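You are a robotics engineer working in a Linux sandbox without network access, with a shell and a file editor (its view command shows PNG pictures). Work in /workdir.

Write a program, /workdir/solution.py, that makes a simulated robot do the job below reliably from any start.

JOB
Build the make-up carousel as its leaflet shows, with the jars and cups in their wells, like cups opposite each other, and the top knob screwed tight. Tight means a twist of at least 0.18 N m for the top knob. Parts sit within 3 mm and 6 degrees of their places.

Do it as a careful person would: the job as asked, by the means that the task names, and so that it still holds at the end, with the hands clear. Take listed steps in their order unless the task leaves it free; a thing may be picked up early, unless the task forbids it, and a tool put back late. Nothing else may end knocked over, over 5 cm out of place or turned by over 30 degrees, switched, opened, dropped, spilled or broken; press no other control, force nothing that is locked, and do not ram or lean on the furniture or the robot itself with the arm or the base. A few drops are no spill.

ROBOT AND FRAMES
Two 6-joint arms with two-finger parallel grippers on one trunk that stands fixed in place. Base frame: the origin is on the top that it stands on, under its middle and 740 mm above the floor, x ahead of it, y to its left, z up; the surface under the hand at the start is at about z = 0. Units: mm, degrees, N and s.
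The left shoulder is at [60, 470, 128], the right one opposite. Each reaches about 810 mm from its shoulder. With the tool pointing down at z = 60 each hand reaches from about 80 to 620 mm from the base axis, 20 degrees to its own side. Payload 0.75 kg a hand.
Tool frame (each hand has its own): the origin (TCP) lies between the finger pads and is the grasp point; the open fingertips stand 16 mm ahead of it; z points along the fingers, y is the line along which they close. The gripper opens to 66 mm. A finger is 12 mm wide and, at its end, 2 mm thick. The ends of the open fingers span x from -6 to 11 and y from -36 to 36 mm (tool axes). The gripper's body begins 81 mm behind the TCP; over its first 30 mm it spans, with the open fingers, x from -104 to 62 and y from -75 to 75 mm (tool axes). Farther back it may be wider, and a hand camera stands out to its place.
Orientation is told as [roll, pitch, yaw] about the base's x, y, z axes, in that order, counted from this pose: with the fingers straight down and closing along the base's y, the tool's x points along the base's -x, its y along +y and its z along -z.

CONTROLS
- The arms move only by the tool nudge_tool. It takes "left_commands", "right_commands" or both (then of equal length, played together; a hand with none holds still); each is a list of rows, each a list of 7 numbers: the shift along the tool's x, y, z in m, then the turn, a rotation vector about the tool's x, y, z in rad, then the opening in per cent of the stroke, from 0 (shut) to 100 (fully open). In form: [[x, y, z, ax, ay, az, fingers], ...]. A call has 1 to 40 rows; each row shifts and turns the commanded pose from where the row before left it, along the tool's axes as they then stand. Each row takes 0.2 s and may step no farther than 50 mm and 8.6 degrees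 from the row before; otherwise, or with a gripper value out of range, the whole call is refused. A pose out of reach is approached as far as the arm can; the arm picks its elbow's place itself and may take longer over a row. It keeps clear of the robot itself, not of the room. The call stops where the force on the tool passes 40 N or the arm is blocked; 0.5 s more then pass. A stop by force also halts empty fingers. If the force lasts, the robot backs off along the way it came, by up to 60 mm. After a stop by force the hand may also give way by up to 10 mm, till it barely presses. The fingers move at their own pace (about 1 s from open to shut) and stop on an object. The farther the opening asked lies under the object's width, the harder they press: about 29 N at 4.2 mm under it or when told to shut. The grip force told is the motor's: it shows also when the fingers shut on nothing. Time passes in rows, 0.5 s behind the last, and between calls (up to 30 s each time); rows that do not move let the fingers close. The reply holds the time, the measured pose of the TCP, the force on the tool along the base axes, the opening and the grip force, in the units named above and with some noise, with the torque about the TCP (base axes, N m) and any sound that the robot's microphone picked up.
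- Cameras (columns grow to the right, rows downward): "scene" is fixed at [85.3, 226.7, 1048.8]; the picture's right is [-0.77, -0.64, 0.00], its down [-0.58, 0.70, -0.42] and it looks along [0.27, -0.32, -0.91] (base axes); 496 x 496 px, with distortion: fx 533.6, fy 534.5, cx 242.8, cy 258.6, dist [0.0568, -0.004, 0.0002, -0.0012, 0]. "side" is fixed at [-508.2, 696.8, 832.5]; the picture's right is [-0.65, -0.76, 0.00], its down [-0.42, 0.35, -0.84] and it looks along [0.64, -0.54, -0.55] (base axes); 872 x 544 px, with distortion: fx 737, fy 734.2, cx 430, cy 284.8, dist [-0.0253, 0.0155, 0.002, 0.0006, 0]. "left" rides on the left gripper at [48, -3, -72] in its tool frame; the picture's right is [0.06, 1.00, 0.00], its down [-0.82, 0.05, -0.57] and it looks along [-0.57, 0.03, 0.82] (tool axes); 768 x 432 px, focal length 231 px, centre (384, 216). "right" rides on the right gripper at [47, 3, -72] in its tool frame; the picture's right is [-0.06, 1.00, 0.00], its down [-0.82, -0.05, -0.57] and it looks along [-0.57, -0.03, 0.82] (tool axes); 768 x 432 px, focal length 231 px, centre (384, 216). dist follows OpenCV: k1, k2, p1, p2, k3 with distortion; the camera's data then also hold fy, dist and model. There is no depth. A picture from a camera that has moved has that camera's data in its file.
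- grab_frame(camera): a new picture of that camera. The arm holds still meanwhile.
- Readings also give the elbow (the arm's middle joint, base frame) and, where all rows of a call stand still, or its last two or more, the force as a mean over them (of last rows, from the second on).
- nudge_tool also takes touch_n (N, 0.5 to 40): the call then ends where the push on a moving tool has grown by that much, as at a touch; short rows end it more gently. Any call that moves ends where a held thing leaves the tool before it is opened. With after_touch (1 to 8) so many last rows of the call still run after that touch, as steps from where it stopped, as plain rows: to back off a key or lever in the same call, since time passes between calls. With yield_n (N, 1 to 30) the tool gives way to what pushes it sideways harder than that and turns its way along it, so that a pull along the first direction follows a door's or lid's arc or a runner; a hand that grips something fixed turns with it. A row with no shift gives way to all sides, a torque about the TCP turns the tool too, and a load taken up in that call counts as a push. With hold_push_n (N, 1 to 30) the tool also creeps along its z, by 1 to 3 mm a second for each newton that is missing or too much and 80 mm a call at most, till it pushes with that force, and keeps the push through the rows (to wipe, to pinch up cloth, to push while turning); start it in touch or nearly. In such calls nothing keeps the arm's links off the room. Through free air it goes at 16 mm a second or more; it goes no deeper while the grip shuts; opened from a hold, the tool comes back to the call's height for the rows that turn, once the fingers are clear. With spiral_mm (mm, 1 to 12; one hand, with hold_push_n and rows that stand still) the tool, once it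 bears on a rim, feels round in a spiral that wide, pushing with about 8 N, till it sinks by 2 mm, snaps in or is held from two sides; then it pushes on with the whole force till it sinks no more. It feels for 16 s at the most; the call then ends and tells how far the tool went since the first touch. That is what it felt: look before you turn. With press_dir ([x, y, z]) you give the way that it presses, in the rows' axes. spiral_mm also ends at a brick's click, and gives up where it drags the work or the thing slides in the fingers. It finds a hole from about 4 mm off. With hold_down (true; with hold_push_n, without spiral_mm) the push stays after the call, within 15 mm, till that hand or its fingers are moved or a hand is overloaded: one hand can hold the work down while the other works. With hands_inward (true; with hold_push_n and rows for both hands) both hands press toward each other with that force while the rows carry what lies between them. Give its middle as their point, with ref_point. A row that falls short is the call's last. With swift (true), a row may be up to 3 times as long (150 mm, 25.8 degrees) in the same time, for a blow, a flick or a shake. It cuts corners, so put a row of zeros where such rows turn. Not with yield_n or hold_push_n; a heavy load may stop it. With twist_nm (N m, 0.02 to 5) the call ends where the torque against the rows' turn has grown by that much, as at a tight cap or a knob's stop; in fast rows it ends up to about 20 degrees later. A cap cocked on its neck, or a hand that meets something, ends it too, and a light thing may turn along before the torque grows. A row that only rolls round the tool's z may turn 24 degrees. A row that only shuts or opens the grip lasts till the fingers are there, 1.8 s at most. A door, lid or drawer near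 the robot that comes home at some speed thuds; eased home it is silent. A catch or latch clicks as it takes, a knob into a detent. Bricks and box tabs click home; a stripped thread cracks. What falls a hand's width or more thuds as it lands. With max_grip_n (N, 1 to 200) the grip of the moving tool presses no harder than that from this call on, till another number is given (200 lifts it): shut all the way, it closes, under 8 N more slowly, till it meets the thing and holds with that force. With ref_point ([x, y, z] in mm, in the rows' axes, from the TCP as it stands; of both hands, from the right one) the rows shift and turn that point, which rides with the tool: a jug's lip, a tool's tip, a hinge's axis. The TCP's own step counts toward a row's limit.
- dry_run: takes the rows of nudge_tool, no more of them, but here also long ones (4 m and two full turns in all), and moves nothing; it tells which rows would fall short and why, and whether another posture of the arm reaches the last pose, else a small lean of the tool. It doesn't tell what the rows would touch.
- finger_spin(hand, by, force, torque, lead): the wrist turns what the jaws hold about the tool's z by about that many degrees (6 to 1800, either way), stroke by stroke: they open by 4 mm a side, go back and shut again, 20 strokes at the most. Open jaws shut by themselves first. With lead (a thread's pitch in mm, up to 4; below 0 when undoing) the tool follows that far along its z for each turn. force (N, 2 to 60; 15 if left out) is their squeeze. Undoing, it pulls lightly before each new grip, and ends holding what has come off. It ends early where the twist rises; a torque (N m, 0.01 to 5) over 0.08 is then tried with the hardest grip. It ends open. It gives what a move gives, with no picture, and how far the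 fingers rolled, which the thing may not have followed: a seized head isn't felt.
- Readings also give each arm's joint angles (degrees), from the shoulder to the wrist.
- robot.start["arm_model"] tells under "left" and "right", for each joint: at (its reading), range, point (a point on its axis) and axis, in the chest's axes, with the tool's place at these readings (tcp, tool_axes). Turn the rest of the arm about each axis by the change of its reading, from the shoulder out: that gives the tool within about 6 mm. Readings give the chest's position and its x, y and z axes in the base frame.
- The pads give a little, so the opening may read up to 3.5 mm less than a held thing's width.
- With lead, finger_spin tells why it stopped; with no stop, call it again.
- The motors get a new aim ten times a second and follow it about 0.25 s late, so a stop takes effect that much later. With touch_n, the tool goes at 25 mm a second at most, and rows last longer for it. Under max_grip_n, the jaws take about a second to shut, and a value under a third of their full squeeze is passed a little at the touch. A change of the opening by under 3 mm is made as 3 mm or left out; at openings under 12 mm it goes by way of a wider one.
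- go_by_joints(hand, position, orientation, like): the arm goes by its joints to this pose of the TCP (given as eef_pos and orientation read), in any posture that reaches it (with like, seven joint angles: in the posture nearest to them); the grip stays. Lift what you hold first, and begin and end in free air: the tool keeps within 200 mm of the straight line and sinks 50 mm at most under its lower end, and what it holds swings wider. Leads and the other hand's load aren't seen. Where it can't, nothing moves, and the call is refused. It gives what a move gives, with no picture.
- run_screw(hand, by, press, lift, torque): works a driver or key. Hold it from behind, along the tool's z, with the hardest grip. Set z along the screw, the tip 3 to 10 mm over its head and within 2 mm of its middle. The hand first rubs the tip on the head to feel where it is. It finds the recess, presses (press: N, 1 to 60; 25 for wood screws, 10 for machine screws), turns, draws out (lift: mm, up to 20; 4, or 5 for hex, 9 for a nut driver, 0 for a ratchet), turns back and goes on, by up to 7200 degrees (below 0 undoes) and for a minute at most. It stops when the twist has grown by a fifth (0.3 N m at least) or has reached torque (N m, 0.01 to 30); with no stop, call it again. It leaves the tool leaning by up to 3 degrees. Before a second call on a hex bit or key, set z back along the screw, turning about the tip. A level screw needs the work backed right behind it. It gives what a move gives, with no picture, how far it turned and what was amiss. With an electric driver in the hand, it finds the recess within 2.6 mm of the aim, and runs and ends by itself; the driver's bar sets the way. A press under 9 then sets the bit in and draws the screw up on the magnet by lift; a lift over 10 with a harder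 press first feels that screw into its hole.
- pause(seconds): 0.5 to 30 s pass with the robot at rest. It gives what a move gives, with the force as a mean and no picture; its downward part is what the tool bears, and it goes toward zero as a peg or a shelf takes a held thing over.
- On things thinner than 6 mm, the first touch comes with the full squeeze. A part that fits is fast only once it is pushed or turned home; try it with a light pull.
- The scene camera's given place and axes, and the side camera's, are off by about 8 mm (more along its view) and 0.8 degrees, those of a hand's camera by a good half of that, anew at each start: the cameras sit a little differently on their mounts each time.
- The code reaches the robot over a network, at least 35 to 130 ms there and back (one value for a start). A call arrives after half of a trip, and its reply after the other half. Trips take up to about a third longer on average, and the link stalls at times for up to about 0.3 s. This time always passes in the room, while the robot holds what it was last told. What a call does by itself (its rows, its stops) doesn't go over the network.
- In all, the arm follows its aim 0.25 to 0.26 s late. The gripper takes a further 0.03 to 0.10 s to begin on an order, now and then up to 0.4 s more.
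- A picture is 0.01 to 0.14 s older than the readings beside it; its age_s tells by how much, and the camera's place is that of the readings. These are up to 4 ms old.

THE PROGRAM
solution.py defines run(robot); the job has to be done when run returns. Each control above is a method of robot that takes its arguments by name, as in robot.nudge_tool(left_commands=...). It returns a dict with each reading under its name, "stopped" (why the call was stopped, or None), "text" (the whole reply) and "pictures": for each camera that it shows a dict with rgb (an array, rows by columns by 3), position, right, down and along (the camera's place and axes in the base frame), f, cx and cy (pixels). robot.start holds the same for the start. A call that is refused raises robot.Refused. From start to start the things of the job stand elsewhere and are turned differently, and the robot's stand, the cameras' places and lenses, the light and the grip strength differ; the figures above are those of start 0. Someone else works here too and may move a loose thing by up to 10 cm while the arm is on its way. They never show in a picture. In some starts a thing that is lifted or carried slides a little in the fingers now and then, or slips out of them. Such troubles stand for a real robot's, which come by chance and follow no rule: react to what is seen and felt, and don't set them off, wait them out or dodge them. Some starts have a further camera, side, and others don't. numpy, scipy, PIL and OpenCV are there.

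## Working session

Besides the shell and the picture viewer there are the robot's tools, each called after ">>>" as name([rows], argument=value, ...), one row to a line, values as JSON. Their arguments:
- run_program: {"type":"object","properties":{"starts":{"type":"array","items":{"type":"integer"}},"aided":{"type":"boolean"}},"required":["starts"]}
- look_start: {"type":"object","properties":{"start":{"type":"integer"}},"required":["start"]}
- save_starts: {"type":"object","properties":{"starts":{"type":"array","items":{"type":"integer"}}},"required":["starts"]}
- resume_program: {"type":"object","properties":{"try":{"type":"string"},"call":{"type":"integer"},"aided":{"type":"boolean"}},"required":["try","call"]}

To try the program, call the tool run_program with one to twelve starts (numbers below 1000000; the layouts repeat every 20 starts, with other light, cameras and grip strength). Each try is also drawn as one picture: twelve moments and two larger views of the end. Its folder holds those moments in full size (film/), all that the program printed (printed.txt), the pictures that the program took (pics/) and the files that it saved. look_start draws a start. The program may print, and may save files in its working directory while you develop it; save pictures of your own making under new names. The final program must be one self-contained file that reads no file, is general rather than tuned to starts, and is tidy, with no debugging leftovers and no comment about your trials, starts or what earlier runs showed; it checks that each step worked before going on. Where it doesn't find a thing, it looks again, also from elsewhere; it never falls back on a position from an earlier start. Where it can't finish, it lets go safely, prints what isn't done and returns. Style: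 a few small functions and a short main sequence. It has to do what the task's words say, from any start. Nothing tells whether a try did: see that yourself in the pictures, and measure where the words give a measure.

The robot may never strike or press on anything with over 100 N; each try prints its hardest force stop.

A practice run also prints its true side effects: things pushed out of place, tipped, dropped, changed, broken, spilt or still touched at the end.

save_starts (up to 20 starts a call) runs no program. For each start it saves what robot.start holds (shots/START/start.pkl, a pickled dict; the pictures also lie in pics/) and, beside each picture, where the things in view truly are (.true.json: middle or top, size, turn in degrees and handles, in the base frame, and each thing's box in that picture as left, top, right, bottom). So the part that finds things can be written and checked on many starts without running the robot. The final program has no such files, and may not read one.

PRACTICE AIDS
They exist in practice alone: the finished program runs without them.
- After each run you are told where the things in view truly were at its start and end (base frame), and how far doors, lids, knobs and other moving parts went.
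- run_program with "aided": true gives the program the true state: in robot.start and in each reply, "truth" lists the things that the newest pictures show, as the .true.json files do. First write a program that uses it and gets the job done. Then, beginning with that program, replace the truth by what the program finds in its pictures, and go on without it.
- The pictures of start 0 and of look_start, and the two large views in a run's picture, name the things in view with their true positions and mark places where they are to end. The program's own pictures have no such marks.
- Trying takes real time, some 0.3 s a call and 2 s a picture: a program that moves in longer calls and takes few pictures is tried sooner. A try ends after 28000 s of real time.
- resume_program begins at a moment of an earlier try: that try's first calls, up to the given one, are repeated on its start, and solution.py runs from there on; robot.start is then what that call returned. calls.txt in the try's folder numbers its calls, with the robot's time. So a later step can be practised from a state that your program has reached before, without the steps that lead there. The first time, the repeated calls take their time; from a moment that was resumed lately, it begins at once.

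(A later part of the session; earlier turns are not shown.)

```bash
cd /workdir/dev; cat dbg.py; cat off.py; cat dry.py; cat sub.py; cat pv.py; cat t32.py; ls; ls ../runs | tail -30
```

```text
import pickle, json, time, traceback
np.set_printoptions(suppress=True,precision=1,linewidth=200)
TWIST=[0]; LOG=[]; TAG=['']; CALLS=[0]; CHECK=[]; NOTES=[]; CLOCK=[0]; FITS=[]
def fmt(x):
    if isinstance(x,(float,np.floating)): return '%.2f'%x
    if isinstance(x,np.ndarray): return '['+' '.join('%.1f'%v for v in x.ravel())+']'
    return str(x)
def say(*a): print(*map(fmt,a),flush=True)
def note(*a): NOTES.append('%d#%d '%(CLOCK[0],CALLS[0])+' '.join(map(fmt,a))); say('!!',NOTES[-1])
class Counted:
    def __init__(s,robot): s.robot=robot; s.start=robot.start; s.Refused=robot.Refused
    def __getattr__(s,n):
        def call(**k):
            CALLS[0]+=1; r=getattr(s.robot,n)(**k); CLOCK[0]=r.get('time',CLOCK[0])
            for l in r.get('text','').split('\n'):
                if any(w in l.lower() for w in ('sound','thud','click','crack')): note('heard',TAG[0],l[:90])
            return r
        return call
def snap(self):
    r=self.robot.grab_frame(camera=self.side); pic=r['pictures'][self.side]
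    LOG.append(dict(kind='pic',side=self.side,tag=TAG[0],pic={k:v for k,v in pic.items() if k!='rgb'},call=CALLS[0],q=self.q,width=self.width,errors=self.errors.copy(),white=self.white.copy(),part=self.part and self.part.name,held=self.held,time=self.reply['time'],truth=r.get('truth'),fits=[]))
    v=View(self,pic); v.entry=LOG[-1]; return v
Arm.look=snap
def truth(start,name):
    out={}
    for c in ['scene','side','left','right']:
        try: d=json.load(open(f'/workdir/shots/{start%20}/pics/000_{c}.true.json'))
        except Exception: continue
        for t in d['things']:
            if t['name']==name: out[tuple(t['centre'])]=t
    return list(out.values())
class Fake:
    def __init__(s,start): s.start=start
    def go_by_joints(s,**k): return s.start
    class Refused(Exception): pass
def wrap(name,owner=None):
    def deco(g):
        f=getattr(owner,name) if owner else globals()[name]
        h=lambda *a,**k: g(f,*a,**k)
        setattr(owner,name,h) if owner else globals().__setitem__(name,h)
    return deco
@wrap('play',Arm)
def _(f,self,commands,**k):
    q0=self.q
    try: f(self,commands,**k)
    finally: TWIST[0]=max(TWIST[0],abs(self.reply[self.side+'_ft_torque'][2])) if TAG[0]=='stroke' else 0; LOG.append(dict(kind='move',side=self.side,tag=TAG[0],call=CALLS[0],q0=q0,commands=np.array(commands),q=self.q,time=self.reply['time'],part=self.part and self.part.name,width=self.width,force=self.reply[self.side+'_contact_force']))
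@wrap('__init__',Fit)
def _(f,self,views,part,guess,*a,**k):
    f(self,views,part,guess,*a,**k); self.guess=guess; FITS[:]=[self]
@wrap('best_fit')
def _(f,views,part,guess,*a,**k):
    r=f(views,part,guess,*a,**k); r.guess=guess; FITS[:]=[r]; return r
def told(what):
    r=FITS[0]; say('  ',what,'#%d'%getattr(r.view,'entry',{}).get('call',0),gap(r.pose,r.guess),r.support,r.seen)
    if hasattr(r.view,'entry'): r.view.entry['fits'].append(dict(what=what,part=r.part.name,guess=r.guess,pose=r.pose,support=r.support,seen=r.seen))
@wrap('sight')
def _(f,*a): r=f(*a); told('sight'); return r
@wrap('sight_base',Bench)
def _(f,*a): r=f(*a); told('base'); return r
@wrap('sight_held')
def _(f,arm):
    r=f(arm); told('held %.1f'%arm.width); d=gap(FITS[0].pose,FITS[0].guess)
    if norm(d[:3])>2.5 or norm(d[3:])>5 or FITS[0].support<.5: note('held',arm.part.name,d,FITS[0].support)
    return r
@wrap('check_seat')
def _(f,*a):
    try: r=f(*a)
    finally: told('seated')
    if not r: note('misplaced',a[2].name,gap(FITS[0].pose,FITS[0].guess))
    return r
@wrap('settle',Arm)
def _(f,arm,goal,within):
    n=CALLS[0]; f(arm,goal,within); say('   settle',CALLS[0]-n,gap(arm.pose,goal)[:3])
@wrap('move',Arm)
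def _(f,arm,goal,pace=30):
    f(arm,goal,pace)
    if pace<8 and pace!=6: say('   move',gap(arm.pose,goal)[:3],np.array(arm.reply[arm.side+'_contact_force']))
@wrap('grip',Arm)
def _(f,arm,opening,*a):
    f(arm,opening,*a)
    if not opening: say('   grip',arm.width,arm.reply[arm.side+'_grasp_force'])
@wrap('pick')
def _(f,bench,arm,thing,grasp):
    TAG[0]='pick '+thing.part.name; t=thing.pose@grasp; say(' pick',thing.part.name,arm.side,thing.pose[:3,3],'tilt',tilt(thing.pose),'lean',tilt(grasp@DOWN),'yaw',bearing(-t[:,0]),'t',CLOCK[0]); f(bench,arm,thing,grasp); TAG[0]='carry '+thing.part.name
@wrap('insert')
def _(f,bench,arm,seat,way,turn):
    part=arm.part; TAG[0]='insert '+part.name; t=bench.base.pose@seat@spin(turn)@inv(arm.held); say(' insert',(bench.base.pose@seat)[:3,3],'yaw',bearing(-t[:,0])); n=len(LOG)
    try: f(bench,arm,seat,way,turn)
    finally:
        n=sum(e['kind']=='pic' for e in LOG[n:])
        if n>1: note(part.name,'x%d'%n)
    TAG[0]='placed '+part.name
@wrap('plan_seating')
def _(f,bench,thing,*a):
    t=time.process_time(); r=f(bench,thing,*a); say(' plan',thing.part.name,r and r[0],r and r[1],'cpu',time.process_time()-t); return r
@wrap('turn_tier')
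def _(f,bench,angle): TAG[0]='turn'; say(' turn',angle); f(bench,angle)
@wrap('rearrange')
def _(f,bench,thing): note('rearrange',thing.part.name,thing.pose[:3,3],tilt(thing.pose)); f(bench,thing)
@wrap('set_down')
def _(f,bench,arm,goal): TAG[0]='set down'; say(' set down',goal[:3,3]); return f(bench,arm,goal)
@wrap('stroke')
def _(f,*a): TAG[0]='stroke'; r=f(*a); say(' stroke',r,a[1][2,3],'ft',TWIST[0]); TWIST[0]=0; return r
@wrap('calibrate')
def _(f,arms,S):
    r=f(arms,S); say('calibrated',len(S),r)
    for e in LOG:
        if e['kind']=='pic': e['errors']=arms[e['side']=='right'].errors
    return r
@wrap('survey')
def _(f,bench,yaws):
    TAG[0]='survey'; n=len(LOG); f(bench,yaws); n=sum(e['kind']=='pic' for e in LOG[n:])
    say('survey',n,'pictures',*bench.mat,*['%s(%d,%d,%.0f%s)'%(t.part.name.split()[-1 if t.part in(KNOB,SLEEVE,FOOT,RING,JAR) else 0][:3],*t.pose[:3,3],'/%d'%tilt(t.pose) if tilt(t.pose)>1 else '') for t in bench.loose])
    if len(bench.loose+bench.built)<19 or n not in (12,24): note('survey',n,'lacks',*[p.name for p in PARTS if p.count>sum(t.part is p for t in bench.loose+bench.built)])
@wrap('__init__',Trouble)
def _(f,self,*a):
    f(self,*a)
    if a: note(TAG[0]+':',a[0][:110])
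def state(b): return dict(call=CALLS[0],mat=b.mat,fixtures=b.fixtures,loose=[(t.part.name,t.pose) for t in b.loose],built=[(t.part.name,t.pose) for t in b.built],arms=[{k:np.copy(getattr(a,k)) for k in ('errors','bias','white','opening')} for a in b.arms])
NAMED={p.name:p for p in PARTS}
def restore(b,S):
    b.mat,b.fixtures=S['mat'],S['fixtures']; b.loose,b.built=([Thing(NAMED[n],p) for n,p in S[k]] for k in ('loose','built'))
    for a,d in zip(b.arms,S['arms']): a.__dict__.update(d)
RESUME=None
@wrap('persist')
def _(f,bench,step,*a):
    CHECK.append(state(bench))
    if RESUME and len(CHECK)<=RESUME[1]: return
    if RESUME and len(CHECK)==RESUME[1]+1:
        restore(bench,RESUME[0]['check'][RESUME[1]]); CALLS[0]=RESUME[0]['check'][RESUME[1]]['call']; CHECK[:]=RESUME[0]['check'][:RESUME[1]+1]
        for arm in bench.arms: arm.robot=RESUME[2]; arm.read(RESUME[2].start); arm.synchronise()
    say('STEP',len(CHECK)-1,a[0].name if a else '','call',CALLS[0],'t',CLOCK[0]); return f(bench,step,*a)
def resume(run_name,step):
    global RESUME
    RESUME=[pickle.load(open(f'/workdir/runs/{run_name}/log.pkl','rb')),step]
@wrap('run')
def _(f,robot):
    robot=Counted(robot); start=robot.start
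    if RESUME: RESUME.append(robot); start=RESUME[0]['start']; robot=Fake(start)
    try: f(robot)
    except Exception: traceback.print_exc(limit=-6,file=__import__('sys').stdout)
    finally:
        pickle.dump(dict(start=start,log=LOG,check=CHECK,notes=NOTES),open('log.pkl','wb'))
        print('\n'*3+'.'*1200+'\nSUMMARY t',CLOCK[0],'cpu',round(time.process_time()),'steps',len(CHECK)); print('\n'.join(NOTES)[-1500:])
"""offline use of the sources"""
import glob
from scipy.optimize import least_squares
from show import load,grid,zoom
for f in sorted(glob.glob('/workdir/dev/src/*.py')): exec(compile(open(f).read(),f,'exec'))
exec(open('/workdir/dev/dbg.py').read())
def arms_of(start): return {s:Arm(Fake(start),s) for s in ('left','right')}
def view_of(arms,e,errors=True):
    if "rgb" not in e["pic"]: e=dict(e,pic=dict(e["pic"],rgb=cv2.imread(e["file"])[...,::-1]))
    if "white" in e: arms[e["side"]].white=e["white"]
    a=arms[e['side']]; a.q=e['q']; a.width=e.get('width',e.get('w'))
    if errors and 'errors' in e and len(e['errors'])==len(a.errors): a.errors=e['errors']
    return View(a,e['pic'])
def draw(v,items=(),c=None,half=None,s=1,mask=True,gain=1):
    im=np.clip(v.rgb*gain,0,255).astype(np.uint8)
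    if c is None: c,half=(384,216),(384,216)
    elif len(c)==3: c=v.project(np.array(c,float))
    hx,hy=(half,half) if np.isscalar(half) else half
    if mask: im[cv2.morphologyEx(v.free,cv2.MORPH_GRADIENT,np.ones((2,2)))>0]=(0,255,0)
    im=zoom(im,c,half,s)
    for (o,T),col in zip(items,itertools.cycle([(255,0,0),(0,255,255),(255,255,0),(255,0,255)])):
        for u in (v.project(carried(T,o[:,:3]))-[c[0]-hx,c[1]-hy])*s:
            if abs(u).max()<5000: cv2.circle(im,tuple(int(x) for x in np.round(u*8)),7,col,-1,cv2.LINE_AA,3)
    return im
class Kinematic:
    """robot stand-in: follows commands exactly, shows the start pictures"""
    class Refused(Exception): pass
    def __init__(s,n):
        s.start=pickle.load(open(f'/workdir/shots/{n}/start.pkl','rb')); s.r=dict(s.start); s.a=arms_of(s.start); s.T={k:a.reading for k,a in s.a.items()}; s.q={k:a.q for k,a in s.a.items()}; s.calls=0
    def put(s,k,T):
        a=s.a[k]; a.limits=np.array(s.start['arm_model'][k]['range'])[JOINTS].T; q=a.nearest(T,s.q[k])
        if norm(gap(T,a.chain(q)[0]))>1: print('cannot follow',k,T[:3,3],q)
        s.T[k]=T; s.q[k]=q; q=q+(q-a.slack(q)[0]); T=a.chain(q)[0]
        s.r=dict(s.r); s.r[k+'_eef_pos']=T[:3,3]; s.r[k+'_orientation']=Rotation.from_matrix((T@DOWN)[:3,:3]).as_euler('xyz',degrees=True); s.r[k+'_joint angles']=list(np.insert(q,2,0))
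    def go_by_joints(s,hand,position,orientation,like):
        s.put(hand,frame(position,Rotation.from_euler('xyz',orientation,degrees=True).as_rotvec(degrees=True))@DOWN); return s.r
    def nudge_tool(s,left_commands=None,right_commands=None,**kw):
        s.calls+=1
        for k,rows in (('left',left_commands),('right',right_commands)):
            for r in rows or []:
                assert norm(r[:3])<.05 and np.degrees(norm(r[3:6]))<8.6 or not any(r[:5]) and abs(np.degrees(r[5]))<24,r
                s.put(k,s.T[k]@frame(np.array(r[:3])*1000,np.degrees(r[3:6]))); s.r['time']+=.2
        s.r['time']+=.5
        for k,rows in (('left',left_commands),('right',right_commands)):
            if rows: s.r[k+'_grip_width']=rows[-1][6]*.66
        return s.r
    def finger_spin(s,**k): return dict(s.r,stopped='x',text='')
    def grab_frame(s,camera): return dict(pictures={camera:s.start['pictures'][camera]})
def measure(V,model,x,reaches=(6,4,2,1.5,1.5),faint=.03):
    """multi-view fit of model(x)->outline in world coordinates"""
    x=np.array(x,float); I=np.eye(4)
    for reach in reaches:
        O=model(x); obs=[]
        for v in V:
            n,d,st=v.edges(O,I,reach); ok=st>faint; obs.append((v,ok,n[ok],(v.project(O[:,:3])+d[:,None]*n)[ok]))
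        def res(x):
            O=model(x); return np.concatenate([((v.project(O[ok,:3])-m)*n).sum(1) for v,ok,n,m in obs])
        o=least_squares(res,x,loss='cauchy',f_scale=max(.3,reach/5)); x=o.x
    return x,np.median(abs(o.fun)).round(2),len(o.fun)
def line(a,b,sign,count=12):
    a,b=np.array(a,float),np.array(b,float); t=(np.arange(count)+.5)/count
    return np.c_[a+t[:,None]*(b-a),np.tile((b-a)/norm(b-a),(count,1)),np.full(count,sign)]
def mosaic(V,z=20,res=.8,xr=(60,600),yr=(-560,520)):
    X,Y=np.meshgrid(np.arange(xr[1],xr[0],-res),np.arange(yr[1],yr[0],-res),indexing='ij'); P=np.stack([X,Y,X*0+z],-1)
    best=np.zeros(X.shape); out=np.zeros(P.shape,np.uint8)
    for v in V:
        u=v.project(P); d=P-v.pose[:3,3]; w=(-d[...,2]/norm(d,axis=2))**3/norm(d,axis=2)*v.shows(u); m=w>best
        out[m]=np.clip(v.sample(u),0,255)[m]; best=np.maximum(best,w)
    for x in range(100,xr[1],100): out[int((xr[1]-x)/res),::6]=(255,0,0); cv2.putText(out,str(x),(0,int((xr[1]-x)/res)),0,.4,(255,255,0))
    for y in range(-500,yr[1],100): out[::6,int((yr[1]-y)/res)]=(255,0,0); cv2.putText(out,str(y),(int((yr[1]-y)/res),12),0,.4,(255,255,0))
    return out
"""kinematic dry run of the whole job with the things of a real survey"""
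import sys,os,off
from off import *
G=off.__dict__
class Sure:
    def __init__(s,views,part,guess,*a): s.view,s.part,s.pose,s.guess,s.support,s.seen=views[0],part,guess,guess,1,1; FITS[:]=[s]
G['Fit']=Sure; G['best_fit']=lambda v,p,g,*a: Sure(v,p,g)
Arm.grips=lambda a,p: True
B=[None]; WORST={}
def fake_survey(bench,yaws):
    B[0]=bench; D=pickle.load(open(f'/workdir/dev/lay/{N}.pkl','rb')); bench.mat=D['mat']; bench.fixtures=fixtures(bench.mat)
    if not bench.built and not bench.loose: bench.loose=[Thing(NAMED[n],p) for n,p in D['loose']]
G['survey']=fake_survey
def fake_stroke(arm,tool,press):
    arm.move(tool); k=B[0].built[-1]; k.pose=raised(k.pose,-3); return 2.3*((k.pose-B[0].base.pose)[2,3]<53)
G['stroke']=fake_stroke
_grip=Arm.grip
def grip(a,o,*k):
    _grip(a,o,*k)
Arm.grip=grip
_put=Kinematic.put
def put(s,k,T):
    _put(s,k,T); b=B[0]
    if b:
        a=b.arms[k=='right']; tool=a.chain(s.q[k]+(s.q[k]-a.slack(s.q[k])[0]))[0]
        near=[t for t in b.loose+b.built if norm((t.pose@frame((0,0,t.part.grip))-tool)[:3,3])<30 and not a.part]
        c=clearance(tool,a.part.width if a.part else a.opening,b.obstacles(near[0] if near else None))
        if c<WORST.get(TAG[0],(2,))[0] and norm(tool[:2,3]-SITE)>25: WORST[TAG[0]]=(round(c,1),tool[:3,3].round())
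Kinematic.put=put
G['told']=lambda w:None
_say=say
G['say']=lambda *a: _say(*a) if a[0].strip() in VERB else None
VERB=sys.argv[1].split(',')
os.chdir('/tmp')
for N in map(int,sys.argv[2:]):
    LOG.clear(); NOTES.clear(); CHECK.clear(); WORST.clear(); B[0]=None; r=Kinematic(N); t=time.time(); print('== layout',N)
    import io,contextlib
    o=io.StringIO()
    with contextlib.redirect_stdout(o): G['run'](r)
    print(o.getvalue().replace('.'*1200,'').replace('\n\n','')); print('dry',round(time.time()-t),'s',WORST)
def sub(f,a,b):
    f='/workdir/dev/'+f; s=open(f).read(); assert s.count(a)==1,(f,a,s.count(a)); open(f,'w').write(s.replace(a,b))
def between(f,a,z,b):
    f='/workdir/dev/'+f; s=open(f).read(); assert s.count(a)==1,(f,a,s.count(a)); i=s.index(a); j=s.index(z,i+1) if z else len(s); open(f,'w').write(s[:i]+b+s[j:])
"""pv.py run call[:half[:scale]] ...: pictures with the logged fits (red: fit, cyan: guess)"""
import sys
from off import *
def pv(run,calls,half=(130,100),s=3,cols=2,outl=True):
    D=load(run); A=arms_of(D['start']); ims=[]
    for c in calls:
        e=[e for e in D['log'] if e['kind']=='pic' and e['call']==c][0]; v=view_of(A,e); items=[]
        for f in e['fits'][-1:]:
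            p=NAMED[f['part']]
            items+=[(p.outline(carried(inv(T),v.pose[:3,3])),T) for T in (f['pose'],f['guess'])]
        ctr=middle(p,f['pose']) if e['fits'] else None
        ims.append(draw(v,items*outl,ctr,half,s,mask=False) if ctr is not None and half else draw(v,items*outl,mask=False))
    grid(ims,cols,labels=calls)
if __name__=='__main__':
    a=sys.argv; pv(a[1],[int(x) for x in a[2].split(',')],*[eval(x) for x in a[3:]])
import sys
from off import *
import off
off.__dict__['say']=lambda *a:None
exec(open('t31.py').read().split('def foot')[0].split('G=off.__dict__')[1])
for run in sys.argv[1:]:
    D=load('026_start'+run); A=arms_of(D['start']); E=[e for e in D['log'] if e['kind']=='pic'][:24]
    V=[]
    for e in E: e=dict(e); e.pop('white'); V.append(view_of(A,e,False))
    S=tiers_in(V); calibrate(list(A.values()),S)
    def rep(S): 
        P={f.part:f.pose for f in S}
        return ' '.join('%s%s%d'%(s[0],p.name[0],sum(f.view.arm.side==s and f.part is p for f in S)) for s in A for p in (LARGE,SMALL))+' '+str([np.round(P[p][:2,3]-truth(int(run),p.name)[0]['centre'][:2],1).tolist() for p in (LARGE,SMALL)])+str(mismatch(D,A))
    print(run,rep(S))
    t=time.time(); poses={f.part:upright(f.pose,MAT) for f in S}
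    for v in V: v.place()
    F=[best_fit([v],p,T,[8,8,2,.7,.7,2],((6,0,0),(0,6,0),(0,12,0))) for v in V for p,T in poses.items()]
    S=[f for f in F if f.support>.55 and f.seen>.45]
    m=calibrate(list(A.values()),S); print('  ',rep(S),round(m,2),round(time.time()-t),[round(f.support,2) for f in F if f.seen>.45 and (f.view.arm.side=='left')==(f.part is SMALL)])
cal0.py
dbg.py
dbg_old.py
dry.py
e1.py
e2.py
e3.py
e30.py
e4.py
e5.py
e6.py
e7.py
e8.py
err0.pkl
err1.pkl
err2.pkl
fr.py
fr2.py
fr3.py
lay
lib0.py
lib1.py
lib2.py
lib3.py
mk.sh
mklay.py
mont.py
mv.py
off.py
poses_large.pkl
poses_small.pkl
poses_small2.pkl
pv.py
show.py
src
src_bak1
src_bak2
src_bak3
sub.py
sv.py
t1.py
t10.py
t11.py
t12.py
t13.py
t14.py
t15.py
t16.py
t17.py
t18.py
t19.py
t2.py
t20.py
t21.py
t22.py
t23.py
t3.py
t30.py
t31.py
t32.py
t33.py
t4.py
t5.py
t6.py
t7.py
t8.py
t9.py
vis0.py
021_start3
021_start5
021_start6
021_start7
022_start0
022_start13
022_start16
022_start18
022_start2
022_start6
022_start7
023_start1
023_start2
024_start2
025_start1
025_start2
025_start9
026_start10
026_start11
026_start12
026_start14
026_start15
026_start17
026_start19
026_start22
026_start27
026_start33
026_start4
026_start8
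027_start33
```

View /workdir/start0/pics/000_side.png

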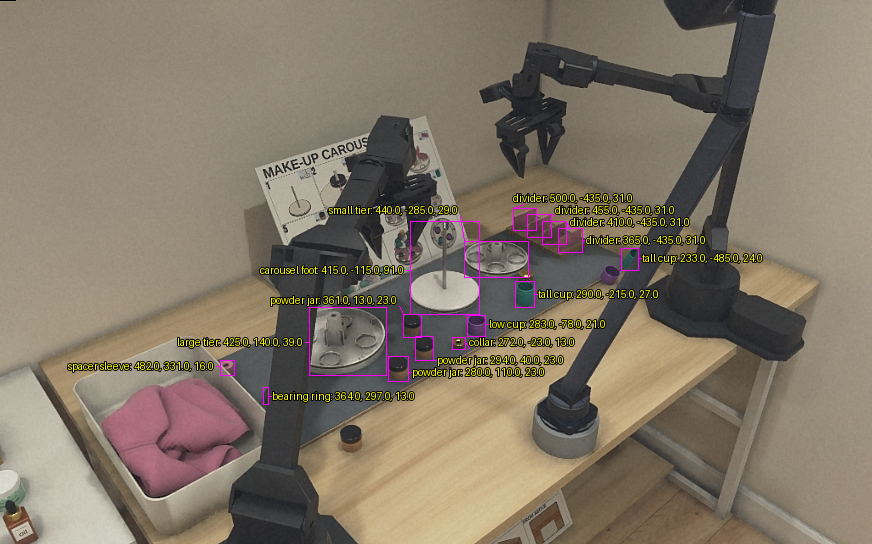

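```bash
cd /workdir/dev; for s in 4 10 14 17 33; do echo "== $s"; grep -a '^!!\|^survey\|^Not done' ../runs/026_start$s/printed.txt | cut -c1-330 | head -24; done; cat show.py; cat t31.py t33.py | head -60
```

```text
== 4
survey 24 pictures [241.5 -403.5] [520.5 433.5] lar(421,239,8) sma(435,-184,8) foo(417,30,8) div(451,-334,11) div(404,-334,11) div(359,-334,11) div(496,-334,11) rin(371,408,8) tal(114,-327,0) tal(310,-132,8) low(292,-228,8) low(274,-366,8) jar(274,17,8) jar(276,209,8) jar(277,274,8) jar(282,376,8) kno(286,-75,8) sle(476,404,8) c
!! 253#113 set down: the right arm was stopped: stopped in row 7 (right hand): the held thing left the tool; the commanded pose is 
survey 12 pictures [241.5 -403.5] [520.5 433.5] lar(421,239,8) sma(435,-184,8) foo(161,-24,0) div(360,-334,11) div(405,-334,11) div(450,-334,11) div(495,-334,11) rin(371,408,8) tal(310,-132,8) tal(114,-329,0) low(293,-228,8) low(274,-366,8) jar(274,17,8) jar(282,376,8) jar(277,209,8) jar(277,274,8) kno(286,-75,8) sle(476,404,8) 
!! 558#269 insert divider: the right arm was stopped: stopped in row 5 (right hand): the held thing left the tool; the commanded pose is 
survey 12 pictures [241.5 -403.5] [520.5 433.5] sma(435,-184,8) div(450,-334,11) div(494,-334,11) div(361,486,3) tal(309,-132,8) tal(114,-329,0) low(292,-228,8) low(274,-365,8) jar(273,17,8) jar(282,376,8) jar(276,274,8) jar(276,209,8) kno(286,-75,8) sle(476,404,8) col(268,76,8)
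!! 805#389 divider x2
!! 813#394 rearrange divider [361.6 486.9 3.0] 0.00
!! 813#394 placed divider: no hand can get at the divider
survey 12 pictures [241.5 -403.5] [520.5 433.5] sma(435,-184,8) tal(309,-132,8) tal(114,-329,0) low(292,-228,8) low(274,-366,8) jar(274,17,8) jar(282,376,8) jar(276,209,8) jar(276,274,8) kno(286,-75,8) sle(476,404,8) col(268,76,8) div(395,-352,16/75)
!! 872#431 rearrange divider [395.6 -352.7 15.9] 75.95
!! 872#431 survey: no hand can get at the divider
survey 12 pictures [241.5 -403.5] [520.5 433.5] sma(435,-184,8) div(258,533,3) tal(309,-132,8) tal(114,-327,0) low(292,-228,8) low(274,-366,8) jar(274,17,8) jar(282,376,8) jar(276,210,8) jar(276,275,8) kno(286,-75,8) sle(475,404,8) col(268,77,8)
!! 938#467 rearrange divider [258.5 534.0 3.0] 0.00
!! 961#474 pick divider: the divider is no longer there
survey 12 pictures [241.5 -403.5] [520.5 433.5] sma(434,-185,8) div(258,534,3) tal(309,-133,8) tal(114,-327,0) low(292,-228,8) low(274,-366,8) jar(282,376,8) jar(274,17,8) jar(276,209,8) jar(276,274,8) kno(285,-76,8) sle(476,404,8) col(268,76,8)
!! 1018#510 rearrange divider [258.1 534.1 3.0] 0.00
!! 1041#517 pick divider: the divider is no longer there
survey 12 pictures [241.5 -403.5] [520.5 433.5] sma(435,-184,8) div(298,554,3) tal(112,-327,0) tal(310,-132,8) low(292,-228,8) low(276,-366,8) jar(274,17,8) jar(276,274,8) jar(276,209,8) jar(282,376,8) kno(286,-75,8) sle(476,404,8) col(268,76,8)
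!! 1121#560 pick divider: the divider is no longer there
survey 12 pictures [241.5 -403.5] [520.5 433.5] sma(435,-185,8) div(254,567,3) tal(310,-132,8) low(292,-228,8) low(276,-367,8) jar(274,17,8) jar(276,274,8) jar(282,376,8) jar(276,209,8) kno(285,-75,8) sle(475,404,8) col(268,77,8) tal(105,-326,3/14)
!! 1202#603 pick divider: the divider is no longer there
Not done: small tier, divider, tall cup, low cup, powder jar, top knob, spacer sleeve, collar, tightening the knob.
== 10
survey 24 pictures [241.5 -403.5] [520.5 433.5] lar(420,239,8) sma(429,-203,8) foo(386,14,8) div(362,-335,11) div(452,-334,11) div(407,-334,11) div(497,-334,11) rin(125,240,0) tal(270,-239,8) tal(168,-302,0) low(287,-183,8) low(287,-338,8) jar(275,208,8) jar(267,411,8) jar(275,143,8) jar(275,273,8) kno(268,-47,8) sle(377,431,8) 
!! 855#419 insert powder jar: the left arm was stopped: stopped in row 6 (left hand): the held thing left the tool; the commanded pose is no
survey 12 pictures [241.5 -403.5] [520.5 433.5] sma(429,-204,8) tal(270,-239,8) tal(168,-302,0) low(287,-338,8) low(287,-183,8) kno(268,-48,8) sle(377,431,8) col(322,-130,8) jar(548,-14,7/7)
!! 907#456 rearrange powder jar [548.1 -15.0 7.3] 7.89
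!! 907#456 survey: no hand can get at the powder jar
survey 12 pictures [241.5 -403.5] [520.5 433.5] sma(429,-204,8) tal(270,-240,8) tal(168,-302,0) low(287,-184,8) low(288,-340,8) kno(268,-47,8) sle(380,432,0) col(323,-130,8) jar(544,-32,17/80)
!! 976#492 rearrange powder jar [544.2 -32.6 16.6] 80.87
!! 976#492 survey: no hand can get at the powder jar
survey 12 pictures [241.5 -403.5] [520.5 433.5] sma(429,-203,8) tal(270,-239,8) tal(168,-302,0) low(286,-183,8) low(289,-340,8) kno(268,-47,8) sle(377,431,8) col(322,-130,8) jar(534,-27,17/75)
!! 1047#528 rearrange powder jar [534.5 -27.5 17.1] 75.85
!! 1047#528 survey: no hand can get at the powder jar
survey 12 pictures [241.5 -403.5] [520.5 433.5] sma(429,-204,8) tal(270,-239,8) low(288,-338,8) low(287,-183,8) kno(268,-47,8) sle(377,430,8) col(322,-130,8) tal(169,-295,1/9) jar(549,-18,23/83)
!! 1119#564 rearrange powder jar [549.4 -18.3 23.1] 83.51
!! 1119#564 survey: no hand can get at the powder jar
survey 12 pictures [241.5 -403.5] [520.5 433.5] sma(429,-204,8) tal(270,-239,8) low(287,-183,8) low(289,-339,8) kno(268,-47,8) sle(377,430,8) col(322,-130,8) tal(168,-292,1/14) jar(546,-51,32/165)
!! 1191#600 rearrange powder jar [546.4 -51.6 32.0] 165.68
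!! 1191#600 survey: no hand can get at the powder jar
Not done: small tier, tall cup, low cup, powder jar, top knob, spacer sleeve, collar, tightening the knob.
== 14
survey 24 pictures [247.5 -496.5] [568.5 328.5] lar(426,131,8) sma(409,-297,8) foo(448,-87,8) div(462,-427,11) div(417,-427,11) div(372,-428,11) div(506,-426,11) rin(176,116,0) tal(296,-193,8) tal(202,-410,0) low(377,-195,8) jar(310,-40,8) jar(282,168,8) jar(215,267,0) jar(280,39,8) kno(276,-141,8) sle(432,324,8) col(377,6,8) lo
!! 279#147 held foot [-1.0 -0.2 -4.7 -0.7 0.8 0.0] 0.96
!! 287#152 set down: the foot cannot be brought to a free place
survey 12 pictures [247.5 -496.5] [568.5 328.5] lar(426,131,8) sma(409,-297,8) foo(429,-74,8) div(462,-427,11) div(417,-428,11) div(372,-429,11) div(507,-427,11) rin(176,115,0) tal(296,-193,8) tal(201,-410,0) low(377,-195,8) jar(310,-40,8) jar(280,38,8) jar(282,168,8) jar(215,267,0) kno(276,-141,8) sle(432,324,8) col(377,6,8) lo
!! 461#265 set down: the foot cannot be brought to a free place
survey 12 pictures [247.5 -496.5] [568.5 328.5] lar(426,131,8) sma(409,-297,8) foo(430,-70,8) div(417,-428,11) div(463,-428,11) div(372,-428,11) div(507,-427,11) rin(176,116,0) tal(296,-193,8) tal(202,-411,0) low(377,-195,8) jar(283,168,8) jar(280,39,8) jar(309,-40,8) jar(216,267,0) kno(276,-142,8) sle(433,324,8) col(378,6,8) lo
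!! 645#380 set down: the foot cannot be brought to a free place
survey 24 pictures [247.5 -496.5] [568.5 328.5] lar(426,131,8) sma(410,-297,8) div(372,-428,11) div(417,-428,11) div(463,-428,11) div(507,-427,11) rin(175,116,0) tal(296,-193,8) tal(202,-411,0) low(377,-195,8) jar(282,169,8) jar(280,39,8) jar(309,-40,8) jar(215,267,0) kno(275,-141,8) sle(432,324,8) col(377,6,8) low(252,-475,6/30
!! 868#527 set down: the foot cannot be brought to a free place
survey 24 pictures [247.5 -496.5] [568.5 328.5] lar(426,132,8) sma(409,-296,8) foo(430,-71,8) div(461,-426,11) div(372,-428,11) div(507,-426,11) div(417,-427,11) rin(175,116,0) tal(203,-411,0) tal(296,-193,8) low(378,-195,8) jar(310,-40,8) jar(282,169,8) jar(280,39,8) jar(215,267,0) kno(276,-141,8) sle(432,324,8) low(253,-475,4/
!! 1100#676 set down: the foot cannot be brought to a free place
survey 24 pictures [247.5 -496.5] [568.5 328.5] lar(426,132,8) sma(410,-297,8) foo(430,-70,8) div(372,-428,11) div(507,-427,11) div(461,-426,11) div(417,-428,11) rin(175,116,0) tal(202,-410,0) tal(297,-193,8) low(378,-195,8) jar(310,-40,8) jar(282,169,8) jar(280,39,8) jar(215,267,0) kno(276,-141,8) sle(432,324,8) low(253,-475,4/
!! 1326#823 set down: the foot cannot be brought to a free place
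Not done: large tier, small tier, foot, divider, bearing ring, tall cup, low cup, powder jar, top knob, spacer sleeve, collar, tightening the knob.
== 17
survey 24 pictures [241.5 -400.5] [568.5 445.5] lar(422,250,8) sma(435,-181,8) foo(392,25,8) div(361,-331,11) div(496,-330,11) div(451,-331,11) div(406,-331,11) rin(362,394,8) tal(303,-122,8) tal(178,-301,0) low(283,-310,8) low(285,-181,8) jar(269,202,8) jar(277,282,8) jar(279,151,8) jar(214,419,0) kno(266,-44,8) sle(478,389,8) 
!! 402#193 insert divider: the carousel is no longer there
survey 12 pictures [241.5 -400.5] [568.5 445.5] sma(435,-181,8) div(361,-331,11) div(406,-331,11) div(451,-331,11) div(497,-330,11) tal(304,-122,8) tal(178,-301,0) low(285,-180,8) low(284,-311,8) jar(279,151,8) jar(269,202,8) jar(276,282,8) jar(214,418,0) kno(266,-44,8) sle(478,389,8) col(357,128,8)
!! 515#253 insert divider: the carousel is no longer there
survey 12 pictures [241.5 -400.5] [568.5 445.5] sma(435,-181,8) div(355,-330,11) div(406,-330,11) div(451,-330,11) div(496,-330,11) tal(304,-122,8) tal(178,-301,0) low(285,-180,8) low(284,-310,8) jar(280,152,8) jar(269,202,8) jar(277,281,8) jar(215,419,0) sle(478,389,8) col(357,129,8) kno(265,-44,8/3)
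!! 636#313 insert divider: the carousel is no longer there
survey 12 pictures [241.5 -400.5] [568.5 445.5] sma(432,-181,8) div(352,-329,11) div(397,-330,11) div(487,-330,11) div(442,-330,11) tal(301,-122,8) tal(178,-301,0) low(282,-180,8) low(280,-310,8) jar(278,152,8) jar(268,202,8) jar(276,282,8) jar(215,419,0) sle(478,387,8) col(355,128,8) kno(267,-41,31/175)
!! 756#373 held divider [-1.6 0.5 1.9 -0.5 -1.8 -0.0] 0.67
!! 756#373 insert divider: the carousel is no longer there
survey 12 pictures [241.5 -400.5] [568.5 445.5] sma(433,-181,8) div(396,-330,11) div(442,-330,11) div(486,-329,11) div(360,-329,11) tal(302,-122,8) tal(178,-300,0) low(281,-310,8) low(283,-180,8) jar(276,281,8) jar(268,203,8) jar(214,419,0) jar(278,152,8) kno(264,-44,8) sle(478,388,8) col(355,128,8)
!! 868#432 insert divider: the carousel is no longer there
survey 12 pictures [241.5 -400.5] [568.5 445.5] sma(432,-181,8) div(487,-330,11) div(397,-330,11) div(442,-330,11) div(358,-326,11) tal(178,-300,0) tal(302,-121,8) low(280,-310,8) low(283,-180,8) jar(276,281,8) jar(268,203,8) jar(214,419,0) jar(278,152,8) kno(264,-44,8) sle(478,388,8) col(355,128,8)
!! 982#492 insert divider: the carousel is no longer there
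Not done: small tier, divider, tall cup, low cup, powder jar, top knob, spacer sleeve, collar, tightening the knob.
== 33
survey 24 pictures [247.5 -403.5] [523.5 430.5] lar(425,237,8) sma(418,-185,8) foo(389,12,8) div(365,-336,11) div(455,-336,11) div(500,-336,11) div(409,-336,11) rin(380,384,8) tal(290,-117,8) low(277,-198,8) low(173,-292,0) jar(280,207,8) jar(280,142,8) jar(203,410,0) jar(296,261,8) kno(285,-44,8) sle(440,387,8) col(282,12,8) ta
!! 271#127 pick bearing ring: the bearing ring is no longer there
survey 12 pictures [247.5 -403.5] [523.5 430.5] lar(425,237,8) sma(418,-185,8) div(365,-336,11) div(455,-336,11) div(410,-336,11) div(500,-336,11) rin(290,374,8) tal(290,-117,8) low(277,-199,8) low(174,-293,0) jar(296,261,8) jar(280,142,8) jar(280,207,8) jar(203,410,0) kno(285,-45,8) sle(440,387,8) col(282,12,8) tal(237,-364,5/1
!! 972#489 pick powder jar: the fingers did not get the powder jar
survey 12 pictures [247.5 -403.5] [523.5 430.5] sma(418,-185,8) tal(290,-116,8) low(277,-198,8) low(174,-292,0) jar(202,410,0) kno(285,-45,8) sle(440,387,8) col(282,12,8) tal(237,-363,4/19)
!! 1054#540 pick powder jar: the fingers did not get the powder jar
survey 12 pictures [247.5 -403.5] [523.5 430.5] sma(418,-185,8) tal(290,-117,8) low(277,-199,8) low(173,-292,0) jar(203,411,0) kno(285,-45,8) sle(440,387,8) col(282,12,8) tal(237,-364,5/18)
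!! 1136#589 pick powder jar: the fingers did not get the powder jar
survey 12 pictures [247.5 -403.5] [523.5 430.5] sma(418,-185,8) tal(290,-117,8) low(277,-199,8) low(174,-292,0) jar(203,411,0) kno(285,-45,8) sle(440,387,8) col(282,12,8) tal(237,-363,5/19)
!! 1222#640 pick powder jar: the fingers did not get the powder jar
survey 12 pictures [247.5 -403.5] [523.5 430.5] sma(418,-185,8) tal(290,-117,8) low(277,-199,8) jar(203,410,0) kno(285,-45,8) sle(440,387,8) col(282,12,8) tal(237,-363,5/18) low(178,-289,-2/11)
!! 1318#695 pick powder jar: the fingers did not get the powder jar
survey 12 pictures [247.5 -403.5] [523.5 430.5] sma(418,-185,8) tal(290,-117,8) low(277,-199,8) low(173,-292,0) jar(209,416,0) kno(285,-45,8) sle(440,387,8) col(282,12,8) tal(236,-364,5/18)
!! 1401#744 pick powder jar: the fingers did not get the powder jar
Not done: small tier, tall cup, low cup, powder jar, top knob, spacer sleeve, collar, tightening the knob.
import pickle,numpy as np,cv2
def load(run):
    import glob
    f=sorted(glob.glob(f'/workdir/runs/{run}*/log.pkl'),key=len)[0]; D=pickle.load(open(f,'rb'))
    P=[e for e in D['log'] if e['kind']=='pic' and 'rgb' not in e['pic']]
    F=sorted((x for x in glob.glob(f[:-7]+'pics/*.png') if '/000_' not in x),key=lambda x:int(x.split('/')[-1].split('_')[0]))
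    for e,x in zip(P[::-1],F[::-1]): e['file']=x
    return D
def pics(run,tag=None): return [e for e in load(run)['log'] if e['kind']=='pic' and (tag is None or e['tag']==tag)]
def grid(ims,cols=2,out='/tmp/m.png',labels=None):
    h=max(i.shape[0] for i in ims);w=max(i.shape[1] for i in ims)
    W=np.zeros((h*((len(ims)+cols-1)//cols),w*cols,3),np.uint8)
    for j,i in enumerate(ims):
        i=np.ascontiguousarray(i)
        if i.ndim==2: i=np.dstack([i]*3)
        if labels: cv2.putText(i,str(labels[j]),(3,14),0,.5,(255,255,0),1,cv2.LINE_AA)
        W[(j//cols)*h:(j//cols)*h+i.shape[0],(j%cols)*w:(j%cols)*w+i.shape[1]]=i
    cv2.imwrite(out,W[:,:,::-1])
def zoom(im,c,half,s):
    hx,hy=(half,half) if np.isscalar(half) else half
    M=np.array([[s,0,-(c[0]-hx)*s],[0,s,-(c[1]-hy)*s]],float)
    return cv2.warpAffine(im,M,(int(2*hx*s),int(2*hy*s)),flags=cv2.INTER_CUBIC)
def scatter(sets,size=(330,300),lim=None,title=''):
    im=np.full((size[1],size[0],3),255,np.uint8); A=np.vstack([s for s in sets if len(s)])
    lo,hi=(A.min(0),A.max(0)) if lim is None else map(np.array,lim); f=lambda p:(int(10+(p[0]-lo[0])/(hi[0]-lo[0]+1e-9)*(size[0]-20)),int(size[1]-10-(p[1]-lo[1])/(hi[1]-lo[1]+1e-9)*(size[1]-20)))
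    cv2.line(im,f((0,lo[1])),f((0,hi[1])),(180,180,180)); cv2.line(im,f((lo[0],0)),f((hi[0],0)),(180,180,180))
    for s,c in zip(sets,[(255,0,0),(0,140,0),(0,0,255),(200,0,200),(0,0,0)]):
        for p in s: cv2.circle(im,f(p),2,c,-1)
    cv2.putText(im,f'{title} x[{lo[0]:.2f},{hi[0]:.2f}] y[{lo[1]:.2f},{hi[1]:.2f}]',(3,14),0,.42,(0,0,0),1,cv2.LINE_AA); return im
from off import *
import off
G=off.__dict__
def mismatch(D,A):
    P={'left':[],'right':[]}
    if len(D['check'])<2: return
    c0,c1=D['check'][1]['call']-8,D['check'][min(9,len(D['check'])-1)]['call']+60
    for e in D['log']:
        if e['kind']=='pic' and c0<e['call']<c1:
            for f in e['fits']:
                if f['what']=='base' and f['support']>.7 and f['seen']>.3:
                    a=A[e['side']]; rel=inv(a.camera(e['q'],e['errors']))@f['pose']; P[e['side']].append((a.camera(e['q'])@rel)[:2,3])
    return np.median(P['left'],0)-np.median(P['right'],0) if all(P.values()) else None
def foot(view):
    part=FOOT
    field=edge_field(cv2.GaussianBlur(plan_view([view],20),(5,5),1.2))
    rim=np.vstack([arc(part.radius*size,0,0,count=90) for size in (.96,1,1.04)])
    fits=[Fit([view],part,frame((*place,MAT)),[15,15,15,3,3,1],(8,6,4,3,2,1.5)) for _,place in sorted(matches(field,rim,.25),key=lambda m:-m[0])[:3]]
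    return fits
for run in sys.argv[1:] if (sys:=__import__('sys')) else 0:
    D=load('026_start'+run); A=arms_of(D['start']); E=[e for e in D['log'] if e['kind']=='pic'][:24]
    V=[]
    for e in E: e=dict(e); e.pop('white'); V.append(view_of(A,e,False))
    S=tiers_in(V); print(run,{s:{p.name[0]:sum(f.view.arm.side==s and f.part is p for f in S) for p in (LARGE,SMALL)} for s in A},end=' ')
    calibrate(list(A.values()),S); print(mismatch(D,A))
from off import *
import re,collections
P=pickle.load(open('../runs/027_start33/probe.pkl','rb')); a=arms_of(pickle.load(open('/workdir/shots/13/start.pkl','rb')))['left']
print(collections.Counter(re.sub(r'[\d.]+','#',t)[:150] for _,_,t in P).most_common(8))
bad=np.array(['no clear posture' in t or 'row 2' in t for _,_,t in P])
def rob(r,top,plate=110): return np.vstack([arc(plate if z<20 else r,z,0,(60,470),96) for z in range(10,top,8)])[:,:3]
for r,top in ((72,170),(72,100),(72,70),(60,170),(90,170),(90,100),(90,70),(100,70),(110,70),(110,50),(100,100),(100,170)):
    c=np.array([clearance(g,56,rob(r,top)) if 1 else 0 for g,_,_ in P]); 
    e=[((c[bad]>t).sum()+(c[~bad]<=t).sum(),t) for t in range(-20,30)]; print(r,top,min(e),'max c of bad',np.sort(c[bad])[-4:],'good under that',(c[~bad]<=c[bad].max()).sum(),(~bad).sum())
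c=np.array([clearance(g,56,rob(72,170)) for g,_,_ in P])
for i in np.argsort(-c*bad)[:16]: g,q,t=P[i]; print(round(c[i]),q,g[:3,3],round(norm(g[:2,3]-(60,470))),t[40:130])
bad=np.array(["robot's body" in t for _,_,t in P]); Q=np.array([q for _,q,_ in P])
print('----'); 
c=np.array([clearance(g,56,rob(95,170)) for g,_,_ in P])
for lo in range(125,165,5):
    m=(Q[:,2]>=lo)&(Q[:,2]<lo+5); print(lo,m.sum(),bad[m].sum(),np.sort(c[m&bad]).round()[-5:])
g=pointing((209,416,30),-80,24); print(a.solve(g),clearance(g,56,rob(95,170)))
```

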